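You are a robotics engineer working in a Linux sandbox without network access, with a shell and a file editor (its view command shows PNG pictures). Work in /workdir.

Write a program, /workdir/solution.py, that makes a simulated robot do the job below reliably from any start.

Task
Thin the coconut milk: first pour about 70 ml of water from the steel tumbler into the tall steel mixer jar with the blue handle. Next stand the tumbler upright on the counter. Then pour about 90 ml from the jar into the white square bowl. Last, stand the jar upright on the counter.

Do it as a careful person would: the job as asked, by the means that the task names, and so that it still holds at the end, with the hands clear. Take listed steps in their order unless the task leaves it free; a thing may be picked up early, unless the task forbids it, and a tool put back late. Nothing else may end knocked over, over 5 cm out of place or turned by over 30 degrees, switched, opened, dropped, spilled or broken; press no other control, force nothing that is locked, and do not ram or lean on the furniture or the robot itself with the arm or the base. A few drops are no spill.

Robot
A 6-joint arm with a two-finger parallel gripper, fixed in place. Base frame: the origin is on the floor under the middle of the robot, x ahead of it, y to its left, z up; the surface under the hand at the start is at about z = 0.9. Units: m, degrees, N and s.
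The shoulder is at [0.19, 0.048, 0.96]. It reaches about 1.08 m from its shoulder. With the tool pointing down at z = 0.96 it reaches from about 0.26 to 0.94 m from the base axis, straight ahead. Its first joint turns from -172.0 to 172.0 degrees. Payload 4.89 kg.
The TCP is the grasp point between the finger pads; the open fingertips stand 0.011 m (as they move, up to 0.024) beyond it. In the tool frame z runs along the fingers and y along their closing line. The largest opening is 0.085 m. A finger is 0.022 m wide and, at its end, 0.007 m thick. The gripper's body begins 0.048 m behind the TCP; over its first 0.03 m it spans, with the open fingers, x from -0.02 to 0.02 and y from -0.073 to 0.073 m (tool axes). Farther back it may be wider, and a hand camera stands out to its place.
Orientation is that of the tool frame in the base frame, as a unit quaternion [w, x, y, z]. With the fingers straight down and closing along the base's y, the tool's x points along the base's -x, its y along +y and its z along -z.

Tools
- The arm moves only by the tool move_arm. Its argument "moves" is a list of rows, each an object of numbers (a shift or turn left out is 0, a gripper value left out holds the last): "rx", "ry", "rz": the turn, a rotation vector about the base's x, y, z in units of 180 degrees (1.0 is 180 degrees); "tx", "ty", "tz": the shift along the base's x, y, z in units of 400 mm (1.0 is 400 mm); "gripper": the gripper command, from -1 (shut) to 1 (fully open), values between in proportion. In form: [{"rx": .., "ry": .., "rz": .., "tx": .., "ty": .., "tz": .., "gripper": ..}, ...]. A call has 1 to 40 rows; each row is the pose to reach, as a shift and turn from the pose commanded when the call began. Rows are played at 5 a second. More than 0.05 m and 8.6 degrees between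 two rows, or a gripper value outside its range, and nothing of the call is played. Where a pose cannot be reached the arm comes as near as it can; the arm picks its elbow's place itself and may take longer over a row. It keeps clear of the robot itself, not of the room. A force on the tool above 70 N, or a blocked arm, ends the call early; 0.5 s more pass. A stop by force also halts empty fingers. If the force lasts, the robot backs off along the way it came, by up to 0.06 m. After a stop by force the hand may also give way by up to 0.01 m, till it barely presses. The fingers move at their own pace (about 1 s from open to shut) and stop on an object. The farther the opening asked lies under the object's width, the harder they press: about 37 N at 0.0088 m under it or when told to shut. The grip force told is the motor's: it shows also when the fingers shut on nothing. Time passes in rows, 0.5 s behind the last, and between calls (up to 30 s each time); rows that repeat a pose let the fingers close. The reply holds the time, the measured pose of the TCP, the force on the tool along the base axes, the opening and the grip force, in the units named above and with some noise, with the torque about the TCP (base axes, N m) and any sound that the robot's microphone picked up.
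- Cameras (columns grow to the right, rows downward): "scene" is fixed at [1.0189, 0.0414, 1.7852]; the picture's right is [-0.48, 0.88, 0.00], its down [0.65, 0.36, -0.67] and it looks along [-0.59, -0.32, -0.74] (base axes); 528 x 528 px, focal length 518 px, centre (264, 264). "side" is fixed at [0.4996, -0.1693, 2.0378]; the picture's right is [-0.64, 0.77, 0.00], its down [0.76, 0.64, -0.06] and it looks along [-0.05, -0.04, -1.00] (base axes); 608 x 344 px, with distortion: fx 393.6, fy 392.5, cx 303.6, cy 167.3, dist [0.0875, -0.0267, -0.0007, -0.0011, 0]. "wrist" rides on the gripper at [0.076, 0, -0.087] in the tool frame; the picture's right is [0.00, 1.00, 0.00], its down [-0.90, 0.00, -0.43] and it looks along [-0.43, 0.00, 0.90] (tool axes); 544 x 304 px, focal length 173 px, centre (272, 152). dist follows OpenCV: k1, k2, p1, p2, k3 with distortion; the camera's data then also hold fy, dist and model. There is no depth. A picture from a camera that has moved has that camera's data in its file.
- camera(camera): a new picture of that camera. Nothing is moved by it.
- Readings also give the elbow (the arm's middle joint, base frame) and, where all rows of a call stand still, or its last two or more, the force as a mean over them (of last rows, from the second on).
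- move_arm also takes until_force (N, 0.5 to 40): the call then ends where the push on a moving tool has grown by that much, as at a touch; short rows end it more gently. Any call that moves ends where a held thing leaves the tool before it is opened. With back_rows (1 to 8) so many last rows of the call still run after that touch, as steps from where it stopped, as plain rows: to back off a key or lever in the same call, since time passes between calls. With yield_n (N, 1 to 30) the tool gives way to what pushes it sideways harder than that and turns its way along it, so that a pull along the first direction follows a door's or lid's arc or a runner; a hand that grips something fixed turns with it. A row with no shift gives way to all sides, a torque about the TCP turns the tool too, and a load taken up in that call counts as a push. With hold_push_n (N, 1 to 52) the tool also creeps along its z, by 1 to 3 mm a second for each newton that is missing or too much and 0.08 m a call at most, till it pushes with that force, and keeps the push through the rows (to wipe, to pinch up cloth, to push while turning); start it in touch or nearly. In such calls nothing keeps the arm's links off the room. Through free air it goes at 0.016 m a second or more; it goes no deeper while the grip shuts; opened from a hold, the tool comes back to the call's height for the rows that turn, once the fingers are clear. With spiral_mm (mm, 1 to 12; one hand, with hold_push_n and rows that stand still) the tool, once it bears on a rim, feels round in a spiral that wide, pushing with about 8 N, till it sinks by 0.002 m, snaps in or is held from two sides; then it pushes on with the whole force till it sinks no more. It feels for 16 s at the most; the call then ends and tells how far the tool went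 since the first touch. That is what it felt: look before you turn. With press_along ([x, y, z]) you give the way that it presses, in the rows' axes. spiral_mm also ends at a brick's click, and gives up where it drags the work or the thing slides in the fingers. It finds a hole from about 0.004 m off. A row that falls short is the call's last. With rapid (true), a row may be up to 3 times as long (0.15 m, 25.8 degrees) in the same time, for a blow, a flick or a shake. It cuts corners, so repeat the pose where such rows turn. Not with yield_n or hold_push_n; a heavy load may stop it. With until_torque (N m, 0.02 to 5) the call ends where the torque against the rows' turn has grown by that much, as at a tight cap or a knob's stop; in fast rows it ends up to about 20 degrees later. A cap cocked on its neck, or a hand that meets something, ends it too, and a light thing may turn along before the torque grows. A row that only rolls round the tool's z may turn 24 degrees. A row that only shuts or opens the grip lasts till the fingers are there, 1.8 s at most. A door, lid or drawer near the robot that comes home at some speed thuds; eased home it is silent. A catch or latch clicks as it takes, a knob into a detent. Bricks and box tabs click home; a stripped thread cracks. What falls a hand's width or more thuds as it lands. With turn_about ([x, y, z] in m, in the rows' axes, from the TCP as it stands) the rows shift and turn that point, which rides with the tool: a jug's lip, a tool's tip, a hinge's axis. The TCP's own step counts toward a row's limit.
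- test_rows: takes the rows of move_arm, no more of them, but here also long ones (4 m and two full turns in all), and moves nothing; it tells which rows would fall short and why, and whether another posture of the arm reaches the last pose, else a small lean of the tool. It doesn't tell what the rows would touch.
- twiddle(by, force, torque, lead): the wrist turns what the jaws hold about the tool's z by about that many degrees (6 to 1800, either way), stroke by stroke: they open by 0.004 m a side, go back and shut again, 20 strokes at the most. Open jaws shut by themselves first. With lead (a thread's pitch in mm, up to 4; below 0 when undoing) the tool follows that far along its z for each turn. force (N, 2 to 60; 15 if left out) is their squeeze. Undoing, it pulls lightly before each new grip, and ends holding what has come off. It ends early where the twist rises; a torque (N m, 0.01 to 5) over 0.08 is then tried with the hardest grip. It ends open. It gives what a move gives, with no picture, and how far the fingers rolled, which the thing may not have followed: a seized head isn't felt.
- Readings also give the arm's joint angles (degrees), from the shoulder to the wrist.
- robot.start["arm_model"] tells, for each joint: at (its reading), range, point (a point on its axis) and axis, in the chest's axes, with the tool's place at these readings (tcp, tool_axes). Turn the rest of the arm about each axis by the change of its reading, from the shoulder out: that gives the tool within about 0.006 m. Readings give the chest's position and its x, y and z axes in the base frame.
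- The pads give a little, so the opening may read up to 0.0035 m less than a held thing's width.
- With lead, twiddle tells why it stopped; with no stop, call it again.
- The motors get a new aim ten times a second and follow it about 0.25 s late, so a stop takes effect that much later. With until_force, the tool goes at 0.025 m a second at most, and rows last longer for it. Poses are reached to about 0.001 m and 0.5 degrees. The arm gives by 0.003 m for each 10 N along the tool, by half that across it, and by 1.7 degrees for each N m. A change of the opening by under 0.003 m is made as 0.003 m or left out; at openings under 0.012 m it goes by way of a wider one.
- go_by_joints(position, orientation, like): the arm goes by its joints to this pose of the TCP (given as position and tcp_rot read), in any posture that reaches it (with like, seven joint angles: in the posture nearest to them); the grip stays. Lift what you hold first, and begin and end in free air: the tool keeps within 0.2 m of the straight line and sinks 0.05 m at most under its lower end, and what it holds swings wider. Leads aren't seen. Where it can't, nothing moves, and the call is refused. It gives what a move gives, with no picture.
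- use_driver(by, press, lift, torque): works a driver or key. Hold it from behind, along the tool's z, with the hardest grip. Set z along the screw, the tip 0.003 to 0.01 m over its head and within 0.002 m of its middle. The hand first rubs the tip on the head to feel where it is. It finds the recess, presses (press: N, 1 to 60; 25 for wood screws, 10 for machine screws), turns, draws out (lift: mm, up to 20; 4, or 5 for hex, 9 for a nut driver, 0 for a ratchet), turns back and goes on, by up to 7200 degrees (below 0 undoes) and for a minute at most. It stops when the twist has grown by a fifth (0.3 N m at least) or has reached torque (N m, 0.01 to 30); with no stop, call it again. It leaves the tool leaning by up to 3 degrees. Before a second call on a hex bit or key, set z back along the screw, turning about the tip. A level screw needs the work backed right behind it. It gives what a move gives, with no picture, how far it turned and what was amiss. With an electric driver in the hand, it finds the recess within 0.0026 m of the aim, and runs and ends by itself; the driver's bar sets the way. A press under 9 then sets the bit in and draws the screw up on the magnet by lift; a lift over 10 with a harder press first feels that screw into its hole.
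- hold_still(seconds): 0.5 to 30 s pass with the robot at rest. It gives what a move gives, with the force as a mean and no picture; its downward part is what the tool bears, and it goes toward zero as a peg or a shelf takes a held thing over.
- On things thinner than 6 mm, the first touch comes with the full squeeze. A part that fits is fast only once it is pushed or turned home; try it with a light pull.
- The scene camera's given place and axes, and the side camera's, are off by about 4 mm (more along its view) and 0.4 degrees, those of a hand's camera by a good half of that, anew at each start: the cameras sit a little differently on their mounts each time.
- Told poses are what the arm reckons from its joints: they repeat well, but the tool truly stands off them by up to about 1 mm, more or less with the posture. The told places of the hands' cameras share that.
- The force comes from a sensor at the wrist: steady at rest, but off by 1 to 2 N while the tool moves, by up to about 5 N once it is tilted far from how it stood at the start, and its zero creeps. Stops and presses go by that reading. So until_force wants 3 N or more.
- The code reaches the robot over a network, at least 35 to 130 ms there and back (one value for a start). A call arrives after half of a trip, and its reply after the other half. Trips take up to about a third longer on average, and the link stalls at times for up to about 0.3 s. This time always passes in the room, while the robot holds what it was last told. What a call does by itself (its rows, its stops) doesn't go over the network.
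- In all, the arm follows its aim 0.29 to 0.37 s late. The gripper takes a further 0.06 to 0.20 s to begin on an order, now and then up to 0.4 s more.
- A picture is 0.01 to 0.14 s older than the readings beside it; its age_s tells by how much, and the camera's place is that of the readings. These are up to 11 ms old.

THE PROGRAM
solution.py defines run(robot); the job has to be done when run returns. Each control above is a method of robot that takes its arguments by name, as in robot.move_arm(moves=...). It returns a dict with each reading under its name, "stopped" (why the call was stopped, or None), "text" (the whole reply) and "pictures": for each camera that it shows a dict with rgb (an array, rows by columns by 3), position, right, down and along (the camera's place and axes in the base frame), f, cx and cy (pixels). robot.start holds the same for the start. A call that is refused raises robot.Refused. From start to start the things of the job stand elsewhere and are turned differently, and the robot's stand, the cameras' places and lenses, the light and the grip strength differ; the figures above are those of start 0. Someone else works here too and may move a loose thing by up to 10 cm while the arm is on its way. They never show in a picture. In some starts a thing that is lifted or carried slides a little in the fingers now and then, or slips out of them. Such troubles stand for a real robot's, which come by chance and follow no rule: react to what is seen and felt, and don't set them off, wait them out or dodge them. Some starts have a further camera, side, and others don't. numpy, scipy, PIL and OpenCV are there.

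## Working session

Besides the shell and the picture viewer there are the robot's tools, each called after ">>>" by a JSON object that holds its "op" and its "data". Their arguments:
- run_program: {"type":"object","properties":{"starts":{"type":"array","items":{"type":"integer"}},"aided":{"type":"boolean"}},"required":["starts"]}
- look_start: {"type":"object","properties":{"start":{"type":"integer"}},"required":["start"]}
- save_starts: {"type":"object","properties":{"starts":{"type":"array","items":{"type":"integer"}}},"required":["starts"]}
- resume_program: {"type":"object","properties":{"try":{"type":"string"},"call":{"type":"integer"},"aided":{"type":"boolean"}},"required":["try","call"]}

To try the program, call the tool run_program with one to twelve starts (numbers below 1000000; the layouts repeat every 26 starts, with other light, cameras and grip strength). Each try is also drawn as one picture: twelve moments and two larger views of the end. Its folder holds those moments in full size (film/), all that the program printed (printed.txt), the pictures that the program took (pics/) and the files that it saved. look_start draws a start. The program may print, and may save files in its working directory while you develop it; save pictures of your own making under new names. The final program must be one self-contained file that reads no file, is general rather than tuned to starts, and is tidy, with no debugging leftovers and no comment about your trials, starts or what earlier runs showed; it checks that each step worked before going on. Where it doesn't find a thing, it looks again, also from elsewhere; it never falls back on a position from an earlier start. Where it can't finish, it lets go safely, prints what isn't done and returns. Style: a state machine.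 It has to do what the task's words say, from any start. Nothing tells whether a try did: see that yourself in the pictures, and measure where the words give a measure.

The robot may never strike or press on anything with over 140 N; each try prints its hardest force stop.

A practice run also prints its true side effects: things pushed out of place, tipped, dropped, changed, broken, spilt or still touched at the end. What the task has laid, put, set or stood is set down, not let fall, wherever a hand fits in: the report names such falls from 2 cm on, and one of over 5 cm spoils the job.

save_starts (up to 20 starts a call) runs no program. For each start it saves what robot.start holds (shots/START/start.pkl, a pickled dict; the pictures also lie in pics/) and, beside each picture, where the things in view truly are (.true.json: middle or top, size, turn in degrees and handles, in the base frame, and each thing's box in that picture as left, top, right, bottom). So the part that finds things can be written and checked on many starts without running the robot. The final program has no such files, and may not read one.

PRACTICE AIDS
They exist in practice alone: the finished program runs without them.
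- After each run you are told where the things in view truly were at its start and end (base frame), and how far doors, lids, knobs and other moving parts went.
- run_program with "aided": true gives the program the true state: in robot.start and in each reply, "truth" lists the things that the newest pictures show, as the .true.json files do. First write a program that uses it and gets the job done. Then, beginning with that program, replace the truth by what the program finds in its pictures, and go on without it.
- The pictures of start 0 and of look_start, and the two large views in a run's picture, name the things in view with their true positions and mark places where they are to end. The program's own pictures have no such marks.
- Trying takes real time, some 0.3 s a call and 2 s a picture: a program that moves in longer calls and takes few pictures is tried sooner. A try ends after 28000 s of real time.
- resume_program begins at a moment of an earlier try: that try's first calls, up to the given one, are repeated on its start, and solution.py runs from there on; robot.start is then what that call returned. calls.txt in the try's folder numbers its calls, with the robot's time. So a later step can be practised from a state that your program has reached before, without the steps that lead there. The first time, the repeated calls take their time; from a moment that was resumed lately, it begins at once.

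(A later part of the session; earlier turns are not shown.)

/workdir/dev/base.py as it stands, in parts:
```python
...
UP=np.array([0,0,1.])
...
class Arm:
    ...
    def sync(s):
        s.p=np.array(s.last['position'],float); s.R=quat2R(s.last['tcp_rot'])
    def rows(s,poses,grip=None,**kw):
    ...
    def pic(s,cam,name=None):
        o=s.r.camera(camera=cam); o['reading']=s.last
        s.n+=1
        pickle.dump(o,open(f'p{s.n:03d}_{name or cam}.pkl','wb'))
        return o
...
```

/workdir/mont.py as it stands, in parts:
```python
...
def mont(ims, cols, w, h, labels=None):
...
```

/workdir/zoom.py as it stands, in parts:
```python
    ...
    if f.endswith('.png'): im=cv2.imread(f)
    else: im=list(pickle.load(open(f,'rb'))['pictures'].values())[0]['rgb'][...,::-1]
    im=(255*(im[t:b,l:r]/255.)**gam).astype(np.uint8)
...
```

View /workdir/view/a.png

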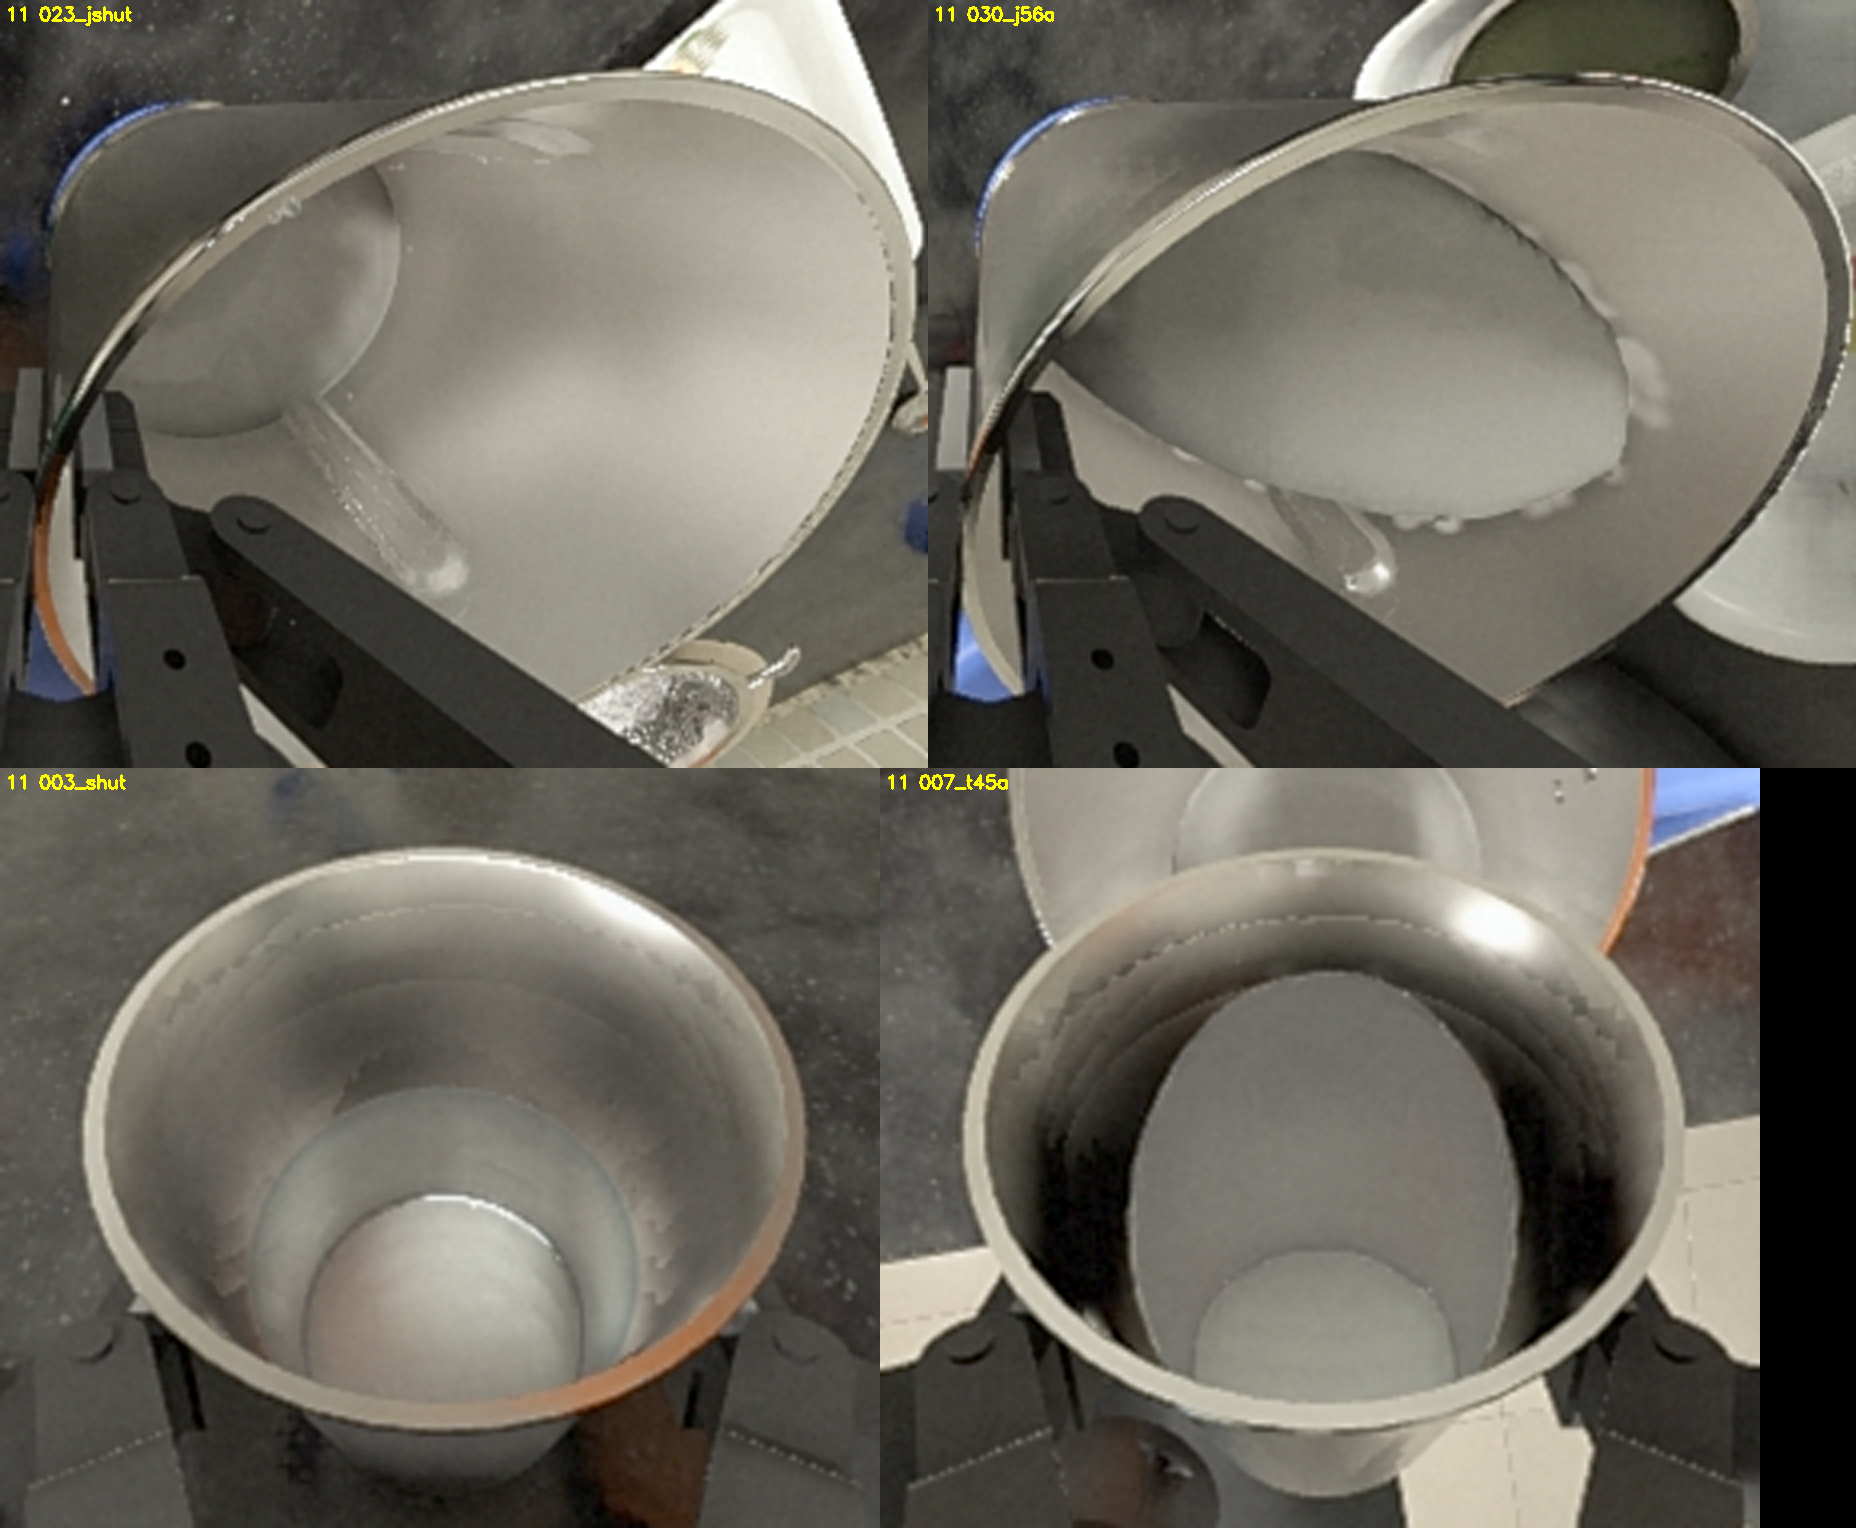

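```bash
cd /workdir; cat > dev/vis.py <<'E'
import numpy as np, cv2, pickle, glob, time
from scipy.spatial.transform import Rotation as Rot
np.set_printoptions(precision=4, suppress=True, linewidth=200)
D=np.pi/180; UP=np.array([0,0,1.])
def unit(v): return v/np.linalg.norm(v,axis=-1,keepdims=True)
class View:
    def __init__(s,pic):
        s.rgb=np.asarray(pic['rgb']); s.pos=np.array(pic['position'],float)
        u,_,vt=np.linalg.svd(np.column_stack([pic['right'],pic['down'],pic['along']])); s.R=u@vt
        s.f=np.array([pic['f'],pic.get('fy',pic['f'])]); s.c=np.array([pic['cx'],pic['cy']])-0.5; s.dist=pic.get('dist'); s._e={}
    def project(s,P):
        q=(P-s.pos)@s.R; xy=q[...,:2]/np.maximum(q[...,2:],1e-3)
        if s.dist is not None:
            k1,k2,p1,p2,k3=s.dist; x,y=xy[...,0],xy[...,1]; r2=np.minimum(x*x+y*y,1.5); g=1+r2*(k1+r2*(k2+r2*k3))
            xy=np.stack([x*g+2*p1*x*y+p2*(r2+2*x*x),y*g+p1*(r2+2*y*y)+2*p2*x*y],-1)
        return xy*s.f+s.c
    def edges(s,blur):
        if not s._e:
            im=cv2.resize(np.sqrt(s.rgb.astype(np.float32)+8)*16,None,fx=2,fy=2,interpolation=cv2.INTER_CUBIC); im=cv2.GaussianBlur(im,(0,0),1.3)
            g=im.mean(2); ch=np.dstack([g,0.35*(im[...,0]-im[...,2])])
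            z=((cv2.Sobel(ch,cv2.CV_32F,1,0)+1j*cv2.Sobel(ch,cv2.CV_32F,0,1))**2).sum(2)/16
            gr=np.sqrt(z); m=np.abs(gr)
            thin=cv2.Canny((gr.real*200).astype(np.int16),(gr.imag*200).astype(np.int16),1,1,L2gradient=True)>0
            z=z/(m*m+1e-6)*thin*m/(m+3)*m/(np.maximum(abs(gr.real),abs(gr.imag))+1e-6)
            s._e[0]=np.dstack([z.real,z.imag]).astype(np.float32)
        if blur not in s._e: s._e[blur]=cv2.GaussianBlur(s._e[0],(0,0),2*blur)*(5*blur)
        return s._e[blur]
    def support(s,P,blur):
        """P[...,m,3] closed curve -> per point"""
        uv=s.project(P).astype(np.float32); t=np.roll(uv,-1,-2)-np.roll(uv,1,-2); a,b=t[...,0],t[...,1]
        e=cv2.remap(s.edges(blur),(uv*2+0.5).reshape(-1,uv.shape[-2],2),None,cv2.INTER_LINEAR).reshape(uv.shape)
        return (e[...,0]*(b*b-a*a)-e[...,1]*2*a*b)/(a*a+b*b+1e-9)
def load(f):
    o=pickle.load(open(glob.glob(f)[0],'rb')); v=View(list(o['pictures'].values())[0]); v.o=o; v.name=glob.glob(f)[0].split('/')[-1][:-4]
    v.T={t['name']:t for t in o.get('truth',[])}; return v
def cem(score,x0,spread,blurs,n=200,seed=0):
    rng=np.random.default_rng(seed); x=np.array(x0,float); A=np.diag(spread).astype(float)
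    for b in blurs:
        X=x+rng.standard_normal((n,len(A)))@A; X[0]=x; sc=score(X,b); E=X[np.argsort(-sc)[:n//10]]
        A=np.vstack([(E-0.5*(x+E.mean(0)))*np.sqrt(0.85/len(E)),A*np.sqrt(0.15)]); A=np.linalg.qr(A,mode='r'); x=E.mean(0)
    return x,float(score(x[None],b)[0])
def ring(r,z=0,n=90):
    a=np.arange(n)*2*np.pi/n; return np.stack([r*np.cos(a),r*np.sin(a),z+0*a],-1)
def poses(X,c,V):
    return c+X[:,:3],V@Rot.from_rotvec(np.c_[X[:,3:5],np.zeros(len(X))]).as_matrix()
def fit_rim(v,c,V,rings,spread=(.003,.003,.003,.03,.03),blurs=[3]*3+[1.5]*4+[.8]*4+[.5]*4,tries=3):
    L=np.array([ring(*r) for r in rings])
    def sc(X,b):
        C,W=poses(X,c,V); return v.support(C[:,None,None]+L@W.transpose(0,2,1)[:,None],b).mean((1,2))
    x,s=max((cem(sc,np.zeros(5),spread,blurs,seed=k) for k in range(tries)),key=lambda t:t[1])
    C,W=poses(x[None],c,V); return C[0],W[0],s
def draw(v,curves,sc=3,box=None,gam=0.8):
    im=cv2.resize((255*(v.rgb[...,::-1]/255.)**gam).astype(np.uint8),None,fx=sc,fy=sc,interpolation=cv2.INTER_CUBIC)
    for k,P in enumerate(curves):
        for u in v.project(P):
            if np.abs(u).max()<5000: cv2.circle(im,tuple(int(x) for x in ((u+0.5)*sc-0.5)*16),16,[(0,0,255),(0,255,0),(255,128,0),(0,255,255)][k%4],-1,cv2.LINE_AA,4)
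    if box: l,t,r,b=box; im=im[int(t*sc):int(b*sc),int(l*sc):int(r*sc)]
    return np.ascontiguousarray(im)
def sheet(ims,cols,labs=None,out='view/a.png'):
    from mont import mont
    cv2.imwrite(out,mont(ims,cols,max(i.shape[1] for i in ims),max(i.shape[0] for i in ims),labs or ['']*len(ims)))
def hdg(a): return np.array([np.cos(a),np.sin(a),0.])
E
cat > c1.py <<'E'
from dev.vis import *
TR=[(0.037,0),(0.0352,0)]
out={}
for s in (0,11,5):
    fs=sorted(glob.glob(f'runs/010_start{s}/p0*.pkl')); fs=[f for f in fs[1:20] if '_s6' not in f]
    for i,f in enumerate(fs):
        v=load(f); t=v.T['steel tumbler']
        if i==0: c=np.array(t['centre']); c[2]=1.005; V=np.eye(3)
        elif i>1: c=v.pos+v.R@cc; V=v.R@Vc
        t0=time.time(); c,V,sc=fit_rim(v,c,V,TR); cc=v.R.T@(c-v.pos); Vc=v.R.T@V
        mid=c-0.0525*V[:,2]
        print(s,v.name,round(sc,2),'tilt',round(np.arccos(V[2,2])/D,2),t['tilt'],'cam',cc*1000,'err',v.R.T@(mid-t['centre'])*1000,round(time.time()-t0,2))
        out[f]=(c,V)
pickle.dump(out,open('view/tposes.pkl','wb'))
rs=np.arange(0.033,0.039,0.0002); acc=0
for f,(c,V) in out.items():
    v=load(f); acc=acc+np.array([v.support(c+ring(r,0,120)@V.T,.4).mean() for r in rs])
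print(np.c_[rs*1000,acc/len(out)].T)
E
python3 c1.py
```

```text
0 p002_pre 0.55 tilt 1.02 0 cam [ -1.8686 -40.4383 158.9769] err [-2.151   0.9385  2.264 ] 0.38
0 p003_shut 0.58 tilt 0.6 0 cam [-1.525  -2.4112 81.8089] err [-1.8222  0.3628  5.1057] 0.3
0 p004_t0 0.51 tilt 0.53 0 cam [-1.5399 -2.2353 82.0581] err [-0.9757  0.2906  4.8608] 0.3
0 p005_t20a 0.55 tilt 19.82 20 cam [-1.6595 -2.2708 82.16  ] err [-1.3807 -0.4312  5.5319] 0.33
0 p006_t35a 0.53 tilt 35.08 35 cam [-1.7726 -2.2914 82.0267] err [-2.3208 -0.2797  5.1142] 0.29
0 p007_t45a 0.48 tilt 44.59 45 cam [-1.8923 -2.2185 82.1343] err [-1.3151 -1.0882  5.9439] 0.31
0 p008_t52a 0.52 tilt 50.51 51 cam [-1.4775 -2.0283 82.4466] err [-2.2259 -1.7652  6.8237] 0.32
0 p009_t58a 0.51 tilt 55.93 56 cam [-1.8426 -1.5699 81.7816] err [-1.9251 -1.4941  5.3622] 0.27
0 p010_t58b 0.54 tilt 55.29 56 cam [-1.7093 -1.2949 81.7084] err [-1.5644 -0.8141  5.8788] 0.31
0 p011_t64a 0.5 tilt 61.49 62 cam [-1.6544 -1.2323 81.6155] err [-1.0578 -1.7334  5.6594] 0.28
0 p013_t64b 0.49 tilt 61.27 62 cam [-1.6896 -1.1642 81.5655] err [-1.1098 -1.7861  5.6402] 0.28
0 p014_t70a 0.5 tilt 66.74 67 cam [-1.1136 -1.1874 82.1562] err [-2.3121 -1.4991  6.5791] 0.26
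0 p015_t70b 0.49 tilt 66.45 67 cam [-1.0965 -1.1133 82.0698] err [-1.2765 -2.0193  6.8815] 0.23
0 p016_back62 0.54 tilt 59.24 60 cam [-1.6384 -1.1112 81.5118] err [-2.0391 -1.5112  5.8463] 0.25
0 p017_back45 0.5 tilt 42.01 43 cam [-1.6231 -0.9995 81.5801] err [-1.8387 -1.6127  5.6105] 0.23
0 p018_back20 0.53 tilt 18.04 17 cam [-1.1368 -1.2084 81.1126] err [-1.4118  0.1754  4.2878] 0.23
0 p019_back0 0.48 tilt 3.52 3 cam [-1.0539 -0.986  81.2998] err [-0.668  -0.9145  4.8843] 0.22
0 p020_down 0.58 tilt 0.38 0 cam [-1.5511 -4.0345 82.436 ] err [-1.8965  0.1254  5.2015] 0.25
11 p002_pre 0.81 tilt 0.79 0 cam [  0.9207 -41.9735 153.2989] err [ 0.7195 -1.5349 -4.3756] 0.25
11 p003_shut 0.84 tilt 0.28 0 cam [ 0.4381 -4.6213 74.3367] err [ 0.584  -1.6263 -2.5681] 0.25
11 p004_t0 0.74 tilt 0.49 0 cam [ 0.426  -4.5558 74.4559] err [ 0.3844 -1.2473 -2.1319] 0.25
11 p005_t20a 0.72 tilt 19.75 20 cam [ 0.4336 -4.5531 74.4795] err [ 0.4281 -1.7198 -1.9093] 0.23
11 p006_t35a 0.81 tilt 35.16 35 cam [ 0.4025 -4.5708 74.4307] err [ 0.7311 -1.4338 -1.7504] 0.21
11 p007_t45a 0.69 tilt 44.93 45 cam [ 0.4128 -4.5715 74.4789] err [ 0.1653 -1.7671 -2.0745] 0.21
11 p008_t52a 0.77 tilt 51.82 52 cam [ 0.3972 -4.585  74.4915] err [ 1.0265 -1.9262 -1.6125] 0.21
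11 p009_t58a 0.78 tilt 57.54 58 cam [ 0.3925 -4.5879 74.5247] err [ 0.3694 -1.6081 -1.8116] 0.2
11 p010_t58b 0.76 tilt 57.5 58 cam [ 0.4259 -4.5843 74.5189] err [ 0.3359 -1.9788 -1.051 ] 0.19
11 p011_t64a 0.74 tilt 63.34 64 cam [ 0.4457 -4.5486 74.5655] err [ 0.5812 -2.5595 -1.3763] 0.19
11 p013_t64b 0.76 tilt 63.39 64 cam [ 0.4362 -4.5464 74.5615] err [ 0.5415 -2.3488 -1.5309] 0.2
11 p014_t70a 0.75 tilt 69.44 70 cam [ 0.3807 -4.5028 74.6425] err [ 0.536  -2.7455 -1.6085] 0.19
11 p015_t70b 0.76 tilt 69.45 70 cam [ 0.3874 -4.5103 74.6307] err [ 0.6392 -2.7286 -1.7155] 0.19
11 p016_back62 0.77 tilt 61.77 62 cam [ 0.3963 -4.5413 74.5386] err [ 0.3338 -2.3905 -1.73  ] 0.19
11 p017_back45 0.69 tilt 44.91 45 cam [ 0.4205 -4.5504 74.4673] err [ 0.291  -2.2066 -1.9585] 0.19
11 p018_back20 0.74 tilt 19.45 20 cam [ 0.4899 -4.4992 74.4868] err [ 0.3886 -1.6208 -2.3897] 0.18
11 p019_back0 0.75 tilt 0.39 0 cam [ 0.4616 -4.5301 74.4451] err [ 0.4936 -1.8392 -2.7008] 0.2
11 p020_down 0.81 tilt 0.36 0 cam [ 0.4641 -4.5114 74.4106] err [ 0.4991 -1.4482 -2.5973] 0.18
5 p002_pre 0.68 tilt 0.5 0 cam [  0.8286 -43.3618 151.9045] err [ 0.5642 -2.967  -5.1284] 0.18
5 p003_shut 0.75 tilt 0.36 0 cam [ 0.6464 -4.9689 73.1001] err [ 0.5316 -3.8208 -3.0501] 0.18
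5 p004_t0 0.69 tilt 0.24 0 cam [ 0.6765 -4.9734 73.0985] err [ 1.2536 -3.2584 -4.5498] 0.25
5 p005_t20a 0.65 tilt 19.84 20 cam [ 0.6713 -5.0064 73.1252] err [ 1.5332 -3.197  -3.7425] 0.2
5 p006_t35a 0.78 tilt 35.01 35 cam [ 0.6108 -4.9176 73.1533] err [ 2.2861 -3.0912 -4.0332] 0.2
5 p007_t45a 0.71 tilt 45.44 45 cam [ 0.6021 -4.9394 73.1229] err [ 1.7394 -3.0704 -4.4575] 0.2
5 p008_t52a 0.67 tilt 52.04 52 cam [ 0.6058 -4.9825 73.07  ] err [ 1.6458 -3.2352 -4.4466] 0.2
5 p009_t58a 0.67 tilt 57.95 58 cam [ 0.6427 -4.9595 73.1085] err [ 1.7593 -3.8601 -5.0399] 0.19
5 p010_t58b 0.68 tilt 57.9 58 cam [ 0.6518 -4.9139 73.0563] err [ 1.5901 -3.7601 -5.13  ] 0.19
5 p011_t64a 0.72 tilt 64.02 64 cam [ 0.696  -4.9032 73.094 ] err [ 1.5505 -3.9901 -4.6297] 0.2
5 p013_t64b 0.71 tilt 63.73 64 cam [ 0.6567 -4.8246 73.0876] err [ 1.6808 -4.1414 -4.5754] 0.19
5 p014_t70a 0.77 tilt 69.98 70 cam [ 0.6676 -4.8435 73.1075] err [ 1.7136 -4.0928 -5.0103] 0.18
5 p015_t70b 0.81 tilt 69.82 70 cam [ 0.6553 -4.7859 73.0642] err [ 1.6593 -4.4035 -4.5087] 0.19
5 p016_back62 0.74 tilt 61.71 61 cam [ 0.6851 -4.799  73.0241] err [ 1.389  -3.1194 -4.9979] 0.18
5 p017_back45 0.72 tilt 44.93 45 cam [ 0.6566 -4.7559 73.0767] err [ 1.8831 -3.9454 -4.7477] 0.18
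5 p018_back20 0.64 tilt 19.47 19 cam [ 0.7633 -4.7436 73.0174] err [ 1.1159 -3.758  -3.6328] 0.19
5 p019_back0 0.66 tilt 0.67 1 cam [ 0.7382 -4.7182 72.9937] err [ 1.6137 -2.9756 -3.8482] 0.19
5 p020_down 0.76 tilt 0.36 0 cam [ 0.7794 -4.9728 73.1993] err [ 0.6085 -3.6346 -2.9279] 0.19
[[33.     33.2    33.4    33.6    33.8    34.     34.2    34.4    34.6    34.8    35.     35.2    35.4    35.6    35.8    36.     36.2    36.4    36.6    36.8    37.     37.2    37.4    37.6
  37.8    38.     38.2    38.4    38.6    38.8   ]
 [ 0.0747  0.0828  0.0917  0.0993  0.1069  0.1189  0.1395  0.1739  0.2303  0.353   0.5489  0.5283  0.2952  0.1541  0.1129  0.0969  0.1033  0.1403  0.1985  0.3756  0.6357  0.6263  0.3935  0.2281
   0.1189  0.0558  0.023   0.0114  0.0055  0.005 ]]
```

```bash
cd /workdir; cat > c2.py <<'E'
from dev.vis import *
import sys
def solve(rows):
    A=[];b=[]
    for v,cc,c0 in rows:
        A.append(np.c_[v.R@cc,v.R,-np.eye(3)]); b.append(c0-v.pos)
    A.append(np.c_[np.zeros((3,4)),np.eye(3)*0.5]); b.append(np.zeros(3))
    x=np.linalg.lstsq(np.vstack(A),np.concatenate(b),rcond=None)[0]; print('scale',x[0],'off',x[1:4]*1000,'dc',x[4:]*1000,'res',(np.vstack(A)@x-np.concatenate(b)).std()*1000)
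rows=[]
for f in sorted(glob.glob('runs/006_start11/p*tum.pkl'))+['runs/009_start11/p002*','runs/009_start11/p003*','runs/010_start11/p002*','runs/010_start11/p003*']:
    v=load(f); c0=np.array(v.T['steel tumbler']['centre']); c0[2]=1.005
    c,V,sc=fit_rim(v,c0,np.eye(3),[(0.0371,0),(0.0351,0)]); rows.append((v,v.R.T@(c-v.pos),c0)); print(v.name,round(sc,2),rows[-1][1],np.arccos(V[2,2])/D)
solve(rows); print(v.T['steel tumbler'])
rows=[];ims=[]
JR=[(0.07,-0.0005),(0.0657,0)]
for f in sorted(glob.glob('runs/00[45]_start11/p*jar.pkl'))+['runs/010_start11/p*jar0*','runs/010_start11/p*jpre*','runs/010_start11/p*jshut*']:
    v=load(f); t=v.T.get('mixer jar')
    if not t: continue
    c0=np.array(t['centre'])-0.027*hdg(t['yaw']*D); c0[2]=1.115
    c,V,sc=fit_rim(v,c0,np.eye(3),JR); print(v.name,round(sc,2),v.R.T@(c-v.pos),np.arccos(V[2,2])/D)
    if sc>0.3: rows.append((v,v.R.T@(c-v.pos),c0))
solve(rows); print(t)
# unwrap
ims=[]
for f in ['jshut','j20a','j45a','j56a']:
    cc=v.R.T@(c-v.pos); Vc=v.R.T@V; v=load(f'runs/010_start11/p*_{f}*'); c,V,sc=fit_rim(v,v.pos+v.R@cc,v.R@Vc,JR); print(f,sc,np.arccos(V[2,2])/D)
    P=np.array([c+ring(r,0,1500)@V.T for r in np.arange(0.060,0.074,0.0001)])
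    im=cv2.remap(v.rgb[...,::-1],v.project(P).astype(np.float32),None,cv2.INTER_CUBIC); im[::20,::10]=(0,0,255); ims.append(im)
cv2.imwrite('view/a.png',np.vstack(ims))
E
python3 c2.py
```

```text
p001_tum 0.89 [ 0.0003 -0.0348  0.1515] 2.7020033501676486
p002_tum 0.88 [ 0.0004 -0.0349  0.1509] 0.5039247157309529
p003_tum 0.87 [ 0.0001 -0.0355  0.1514] 0.40985021248777953
p004_tum 0.76 [ 0.0007 -0.0781  0.153 ] 0.5108973081212735
p002_pre 0.84 [ 0.0008 -0.0162  0.1704] 1.0160207750781654
p003_at 0.66 [0.0012 0.0241 0.0912] 11.723734760216892
p002_pre 0.86 [ 0.0009 -0.042   0.1535] 0.7084962467124101
p003_shut 0.89 [ 0.0004 -0.0046  0.0744] 0.37237542725468425
scale 1.0162088081562195 off [-0.0213  1.8756  2.1098] dc [-0.39   -0.6796 -0.1492] res 0.4198493849294591
{'name': 'steel tumbler', 'centre': [0.577, -0.578, 0.953], 'size': [0.074, 0.074, 0.105], 'yaw': 34.0, 'tilt': 0, 'foot_top_z': [0.9, 1.005]}
p001_jar 0.65 [ 0.0032 -0.0414  0.1815] 8.360687583183743
p002_jar 0.57 [ 0.0003 -0.039   0.1819] 0.9173061925224797
p001_jar 0.65 [ 0.0032 -0.0414  0.1815] 8.360687583183743
p002_jar 0.57 [ 0.0003 -0.039   0.1819] 0.9173061925224797
p001_jar0 0.56 [ 0.0055 -0.032   0.1359] 7.491623121429487
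p022_jpre 0.59 [0.0612 0.0053 0.1505] 0.40711224487651015
p023_jshut 0.41 [0.0677 0.0328 0.0948] 1.9954153073521699
scale 1.0872464591971847 off [-0.8663  3.2661 -0.6984] dc [ 1.4417 -1.044  -2.1967] res 1.3004430212104834
{'name': 'mixer jar', 'centre': [0.468, -0.253, 1.008], 'size': [0.194, 0.14, 0.215], 'yaw': -89.0, 'tilt': 0, 'foot_top_z': [0.9, 1.115], 'handles': [[0.469, -0.34, 1.039]]}
jshut 0.4086422324180603 1.989844547602599
j20a 0.4149082899093628 19.639755966230847
j45a 0.387662798166275 42.35578254036113
j56a 0.38615062832832336 52.451436260109915
```

View /workdir/view/a.png

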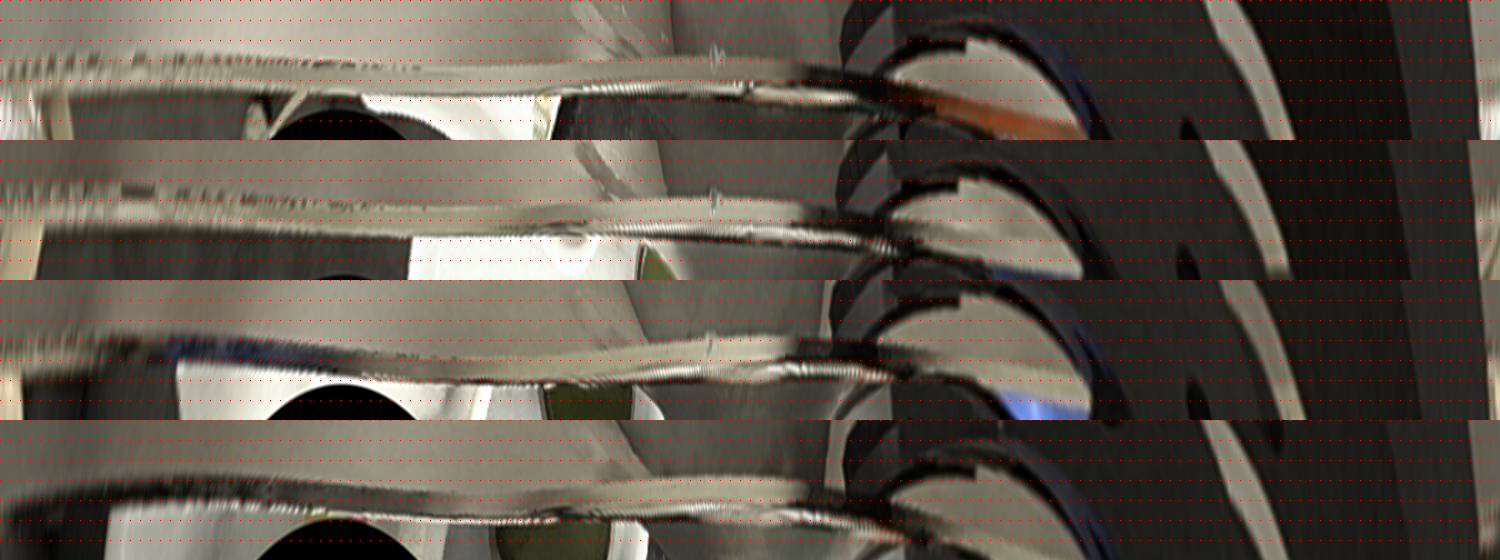

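```bash
cd /workdir; cat > c3.py <<'E'
from dev.vis import *
OFF=np.array([-0.0003,0.0019,0.0021])
v=load('runs/010_start11/p*jshut*'); t=v.T['mixer jar']; v.pos=v.pos+v.R@OFF
c0=np.array(t['centre'])-0.027*hdg(t['yaw']*D); c0[2]=1.115
for ri in (0.067,0.0675,0.068,0.0685):
    c,V,sc=fit_rim(v,c0,np.eye(3),[(0.07,0),(ri,0)],spread=(.002,.002,.002,.02,.02),blurs=[1.5]*4+[.8]*5+[.5]*5); print(ri,sc,np.arccos(V[2,2])/D,(c-c0)*1000)
JR=[(0.07,0),(0.068,0)]; kw=dict(spread=(.002,.002,.002,.02,.02),blurs=[1.5]*4+[.8]*5+[.5]*5,tries=6)
c,V,sc=fit_rim(v,c0,np.eye(3),JR,**kw)
ims=[]; acc=0; accb=0
rs=np.arange(0.064,0.074,0.0001); zs=np.arange(0.002,-0.008,-0.0001)
rb=np.arange(0.04,0.07,0.0002); zb=np.arange(-0.15,-0.22,-0.0007)
for f in ['jshut','jup','j20a','j35a','j45a','j56a']:
    cc=v.R.T@(c-v.pos); Vc=v.R.T@V; v=load(f'runs/010_start11/p*_{f}*'); c,V,sc=fit_rim(v,v.pos+v.R@cc,v.R@Vc,JR,**kw); print(f,sc,np.arccos(V[2,2])/D,v.T['mixer jar']['tilt'])
    P=np.array([c+ring(r,0,1500)@V.T for r in rs])
    im=cv2.remap(v.rgb[...,::-1],v.project(P).astype(np.float32),None,cv2.INTER_CUBIC); im[::20,::10]=(0,0,255); ims.append(im)
    acc=acc+np.array([v.support(c+np.array([ring(r,z) for r in rs])@V.T,.4).mean(1) for z in zs])
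    accb=accb+np.array([v.support(c+np.array([ring(r,z) for r in rb])@V.T,.4).mean(1) for z in zb])
m=np.hstack([acc/acc.max(),accb/accb.max()]); m=cv2.resize((m.clip(0)*255).astype(np.uint8),None,fx=6,fy=4,interpolation=0)
cv2.imwrite('view/a.png',np.vstack(ims+[cv2.applyColorMap(m,cv2.COLORMAP_JET)]))
E
python3 c3.py
```

```text
0.067 0.4748387932777405 0.13212415693372245 [-5.9643 -1.899   1.5964]
0.0675 0.48088082671165466 0.38412539525788963 [-5.1345 -2.0052  1.4169]
0.068 0.39257484674453735 0.9431024447887609 [-6.7986 -3.7806  2.2205]
0.0685 0.4502907693386078 0.41995207784823857 [-6.2524 -2.1521  1.5373]
jshut 0.44584333896636963 0.5213485131808685 0
jup 0.42203986644744873 0.317695509082331 2
j20a 0.4652518332004547 19.845425174168035 21
j35a 0.43111759424209595 34.87765641786964 36
j45a 0.3957540690898895 42.51970209606761 44
j56a 0.44651132822036743 54.09711588118298 55Traceback (most recent call last):
  File "/workdir/c3.py", line 18, in <module>
    m=np.hstack([acc/acc.max(),accb/accb.max()]); m=cv2.resize((m.clip(0)*255).astype(np.uint8),None,fx=6,fy=4,interpolation=0)
    return _nx.concatenate(arrs, 1, dtype=dtype, casting=casting)
           ~~~~~~~~~~~~~~~^^^^^^^^^^^^^^^^^^^^^^^^^^^^^^^^^^^^^^^
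ValueError: all the input array dimensions except for the concatenation axis must match exactly, but along dimension 0, the array at index 0 has size 100 and the array at index 1 has size 101
```

View /workdir/view/a.png

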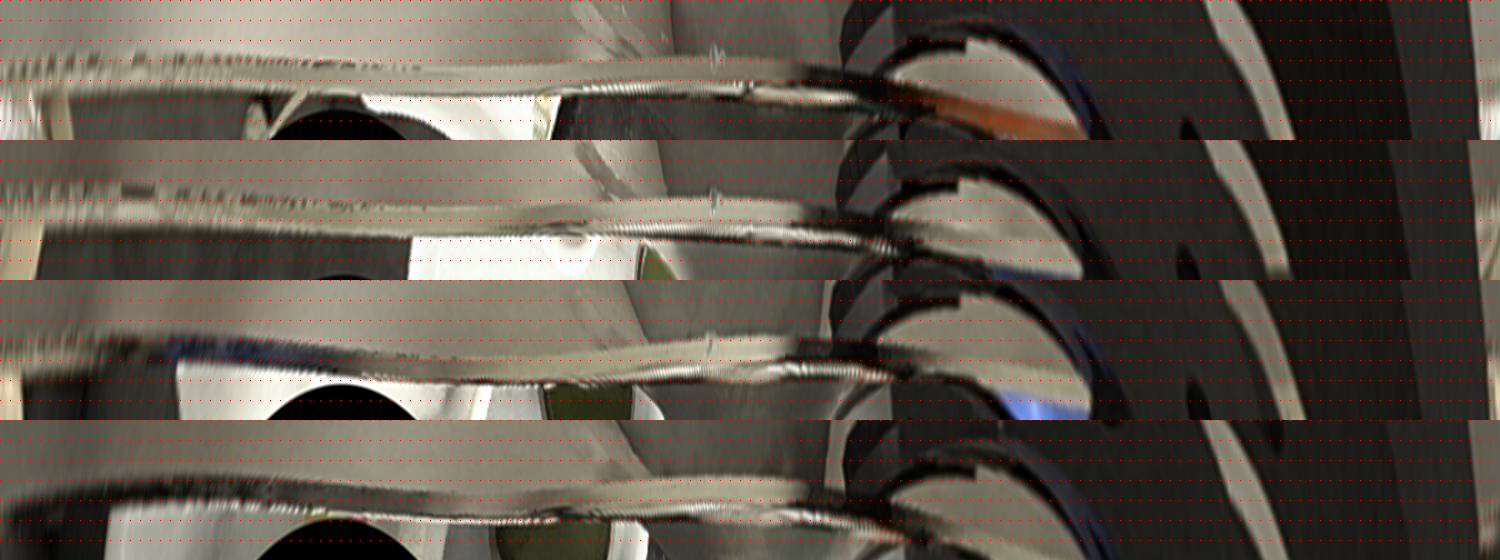

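```bash
cd /workdir; sed -i 's/zb=np.arange(-0.15,-0.22,-0.0007)/zb=-0.15-0.0007*np.arange(100)/; s/rb=np.arange(0.04,0.07,0.0002)/rb=0.04+0.0002*np.arange(150)/; s/rs=np.arange(0.064,0.074,0.0001)/rs=0.064+0.0001*np.arange(100)/; s/JR=\[(0.07,0),(0.068,0)\]/JR=[(0.07,0),(0.0675,0),(0.069,0)]/' c3.py; python3 c3.py
```

```text
0.067 0.4748387932777405 0.13212415693372245 [-5.9643 -1.899   1.5964]
0.0675 0.48088082671165466 0.38412539525788963 [-5.1345 -2.0052  1.4169]
0.068 0.39257484674453735 0.9431024447887609 [-6.7986 -3.7806  2.2205]
0.0685 0.4502907693386078 0.41995207784823857 [-6.2524 -2.1521  1.5373]
jshut 0.3708685040473938 0.39233398041437195 0
jup 0.36690837144851685 1.2502386154287264 2
j20a 0.4211382567882538 19.35441987616647 21
j35a 0.3822065591812134 34.849656996920494 36
j45a 0.4003830552101135 44.987827570988216 44
j56a 0.3999814987182617 54.415423779979534 55
```

View /workdir/view/a.png

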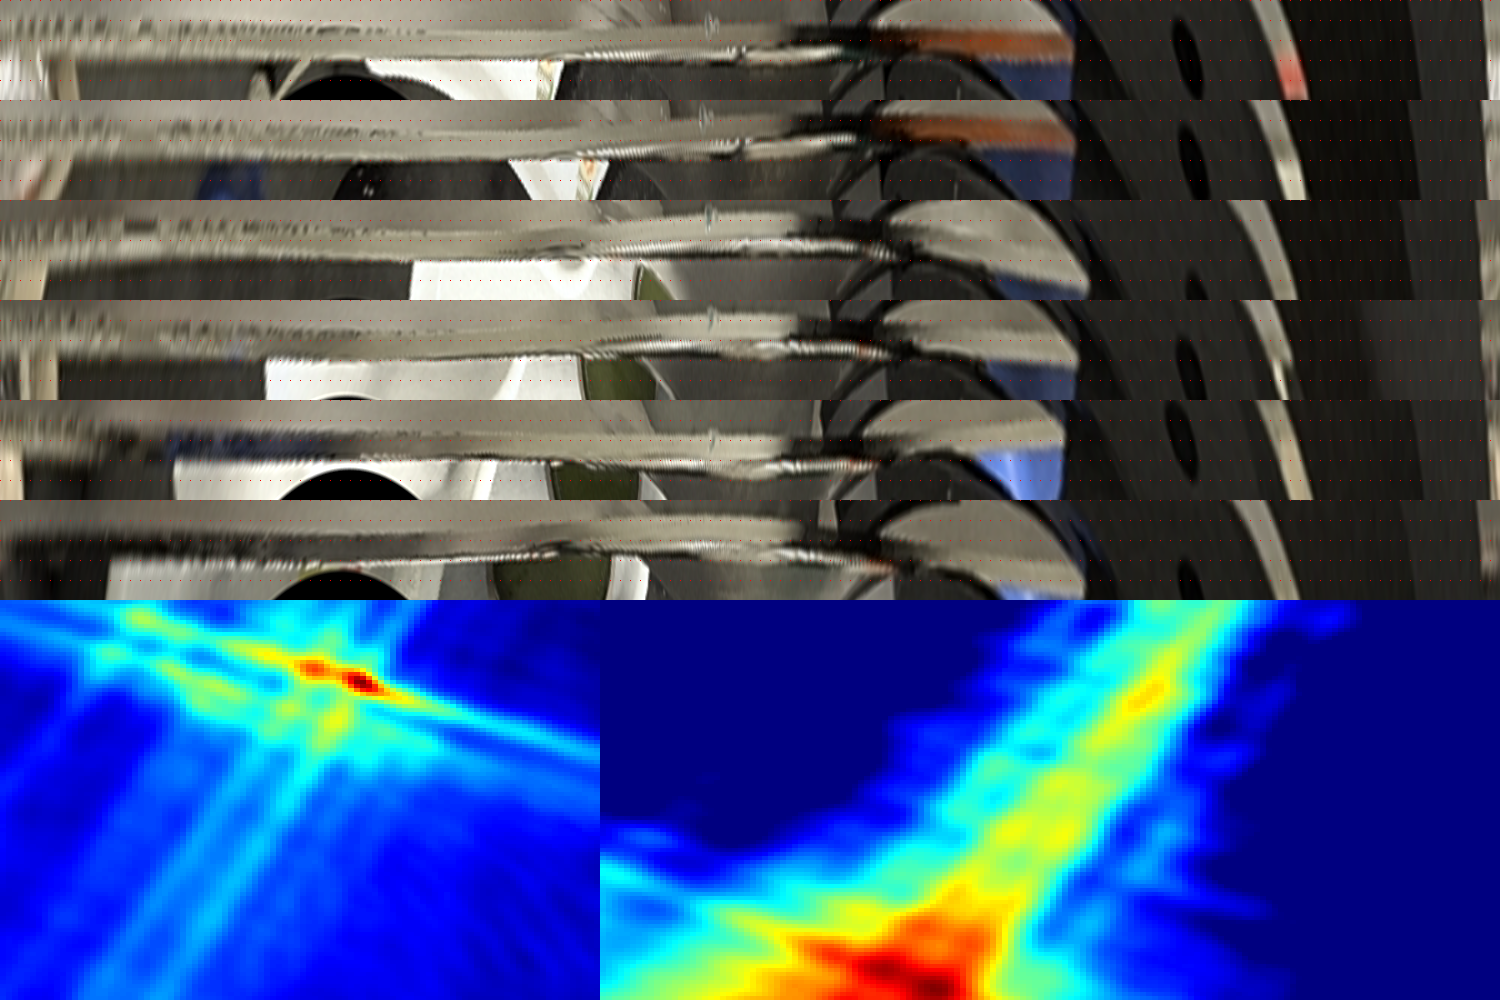

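```bash
cd /workdir; cat > c4.py <<'E'
from dev.vis import *
OFF=np.array([-0.0003,0.0019,0.0021])
ims=[]
for f in ['runs/005_start11/p004*','runs/005_start11/p005*','runs/005_start11/p002*','runs/010_start11/p012*','runs/010_start5/p012*','runs/010_start0/p012*']:
    v=load(f); t=v.T['mixer jar']
    if v.f[0]<200: v.pos=v.pos+v.R@OFF
    c0=np.array(t['centre'])-0.027*hdg(t['yaw']*D); c0[2]=1.115
    c,V,sc=fit_rim(v,c0,np.eye(3),[(0.0695,0),(0.0672,0)],spread=(.003,.003,.001,.0001,.0001)); print(sc,(c-c0)*1000,v.pos-c)
    cs=[c+ring(r,z,60) for r,z in((0.0695,0),(0.058,-0.167),(0.051,-0.215))]
    uv=v.project(np.vstack(cs)); l,tp=(uv.min(0)-12).clip(0); r,b=uv.max(0)+12; k=int(600/max(r-l,b-tp))
    ims.append(draw(v,cs,k,(l,tp,r,b),0.6))
sheet(ims,3)
E
python3 c4.py
```

```text
0.3177826702594757 [-0.9979 -8.1379  7.3034] [ 0.0025 -0.1079  0.1644]
0.20243903994560242 [ -0.9095 -10.1179  -0.6755] [ 0.0025 -0.245   0.0627]
0.6354525089263916 [-0.9935 -6.8401  8.5244] [ 0.0009 -0.0947  0.1615]
0.4239397644996643 [ 9.205   5.4526 13.9602] [0.2742 0.3761 0.7592]
0.3460918664932251 [-1.6045  8.1434 10.7562] [-0.0065  0.441   0.7239]
0.5179377794265747 [ 4.7479  5.6628 12.8918] [0.5573 0.2694 0.6573]
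```

View /workdir/view/a.png

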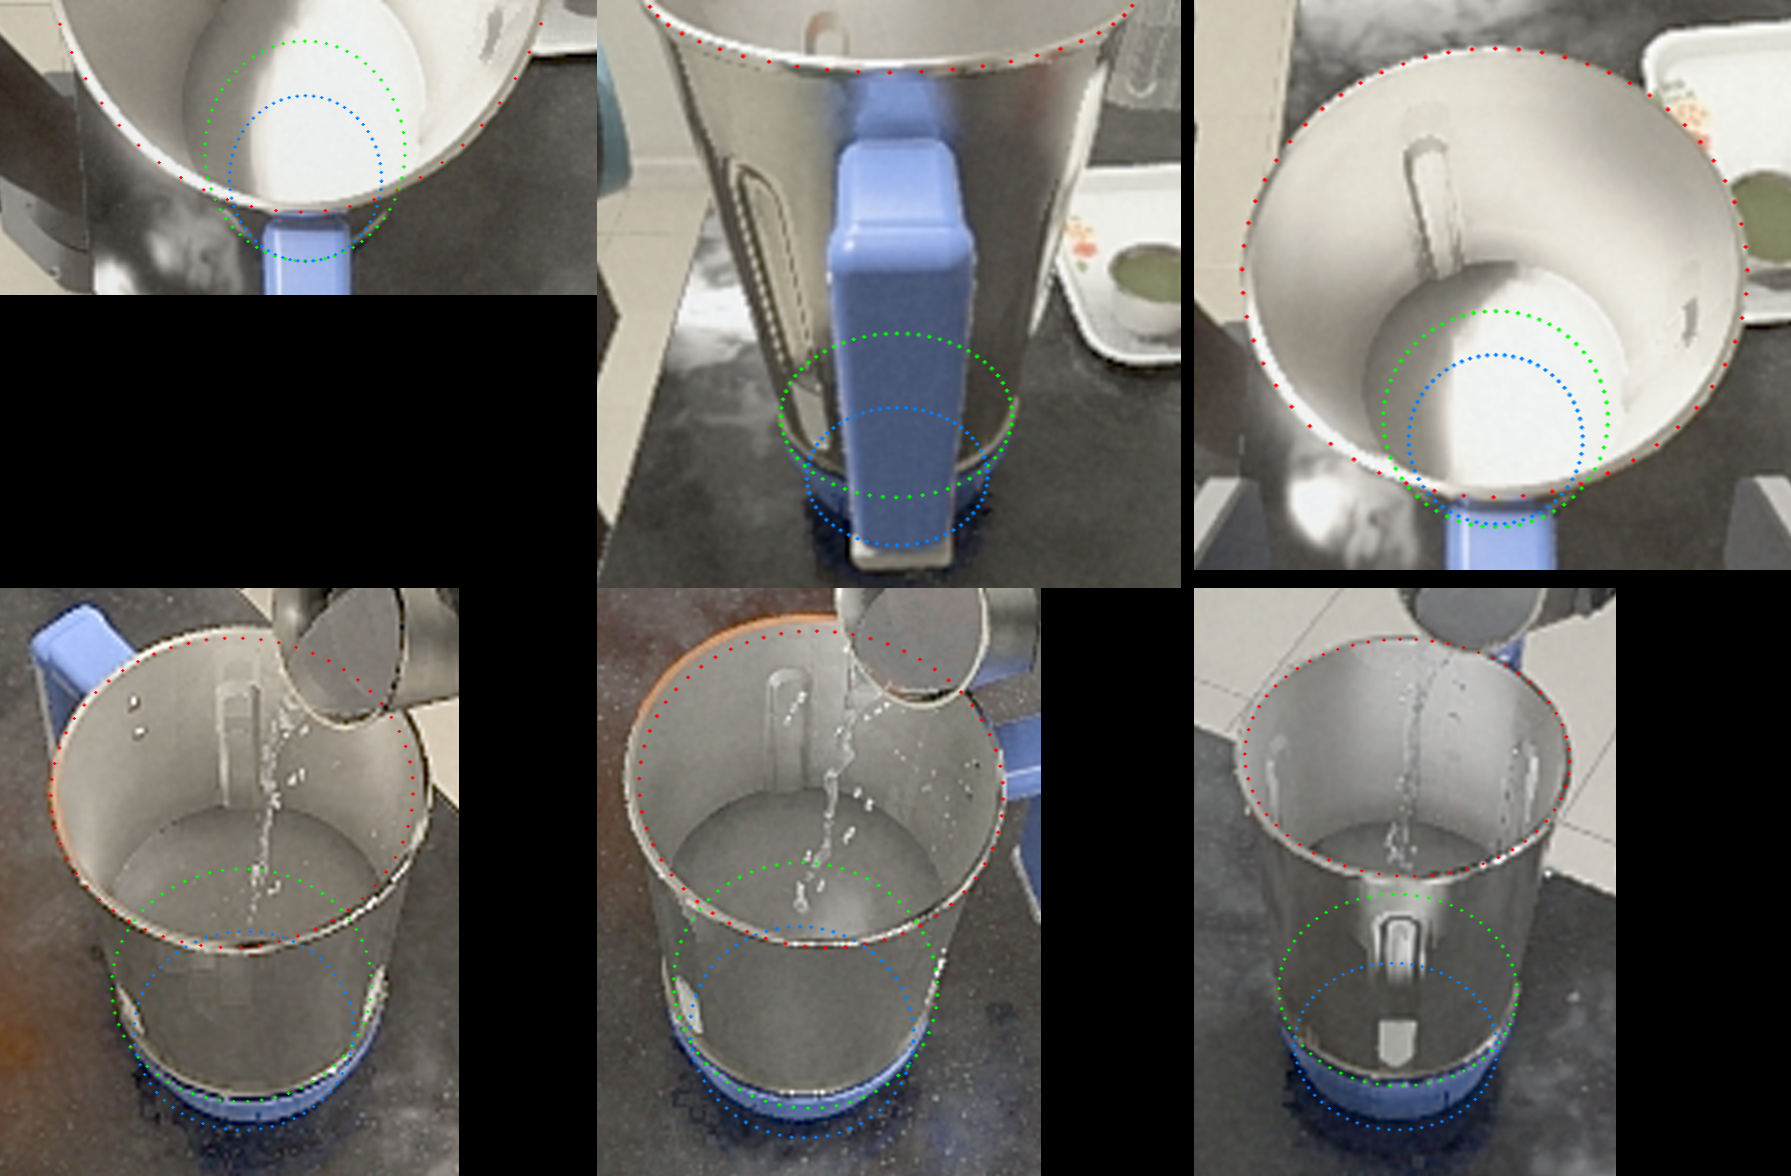

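```bash
cd /workdir; cat > c5.py <<'E'
from dev.vis import *
OFF=np.array([-0.0003,0.0019,0.0021])
vs=[]
for f in ['runs/005_start11/p001*','runs/005_start11/p002*','runs/005_start11/p004*','runs/005_start11/p005*','runs/010_start11/p*jar0*','runs/010_start11/p*jpre*','runs/010_start11/p*t35a*','runs/010_start11/p*t45a*','runs/009_start11/p*t40a*','runs/010_start11/p*jshut*']:
    v=load(f); v.pos=v.pos+v.R@OFF; vs.append(v)
t=vs[0].T['mixer jar']; c0=np.array(t['centre'])-0.027*hdg(t['yaw']*D); c0[2]=1.115
U=ring(1)
def sc(X,b): return sum(v.support((c0+X[:,:3])[:,None]+X[:,k,None,None]*U,b).mean(1) for v in vs for k in(3,4))/len(vs)/2
for seed in range(3):
    x,s=cem(sc,[0,0,0,0.0735,0.071],[.002,.002,.002,.001,.001],[3]*3+[1.5]*4+[.8]*5+[.5]*5,seed=seed); print(x*1000,s)
c=c0+x[:3]
rs=0.066+0.0001*np.arange(100); zs=0.004-0.0001*np.arange(100)
acc=sum(np.array([v.support(c+np.array([ring(r,z) for r in rs]),.4).mean(1) for z in zs]) for v in vs)
rb=0.04+0.0002*np.arange(200); zb=-0.001*np.arange(225)
def sup(v,z):
    P=c+np.array([ring(r,z) for r in rb]); n=U-0.08*UP; w=((unit(v.pos-P)*n).sum(-1)>-0.02)
    return (v.support(P,.4)*w).mean(1)
accb=sum(np.array([sup(v,z) for z in zb]) for v in vs)
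f=lambda m,fx,fy:cv2.applyColorMap(cv2.resize(((m/m.max()).clip(0)*255).astype(np.uint8),None,fx=fx,fy=fy,interpolation=0),cv2.COLORMAP_JET)
cv2.imwrite('view/a.png',np.hstack([f(acc,4.5,4.5),f(accb,5,2)]))
E
python3 c5.py
```

```text
[-1.4621 -0.4222 -0.3786 71.9832 71.9863] 0.4531008303165436
[-1.204  -0.3475 -0.6528 72.155  72.1233] 0.44587674736976624
[-1.4273 -0.4234 -0.3778 71.9688 71.9964] 0.45276719331741333
```

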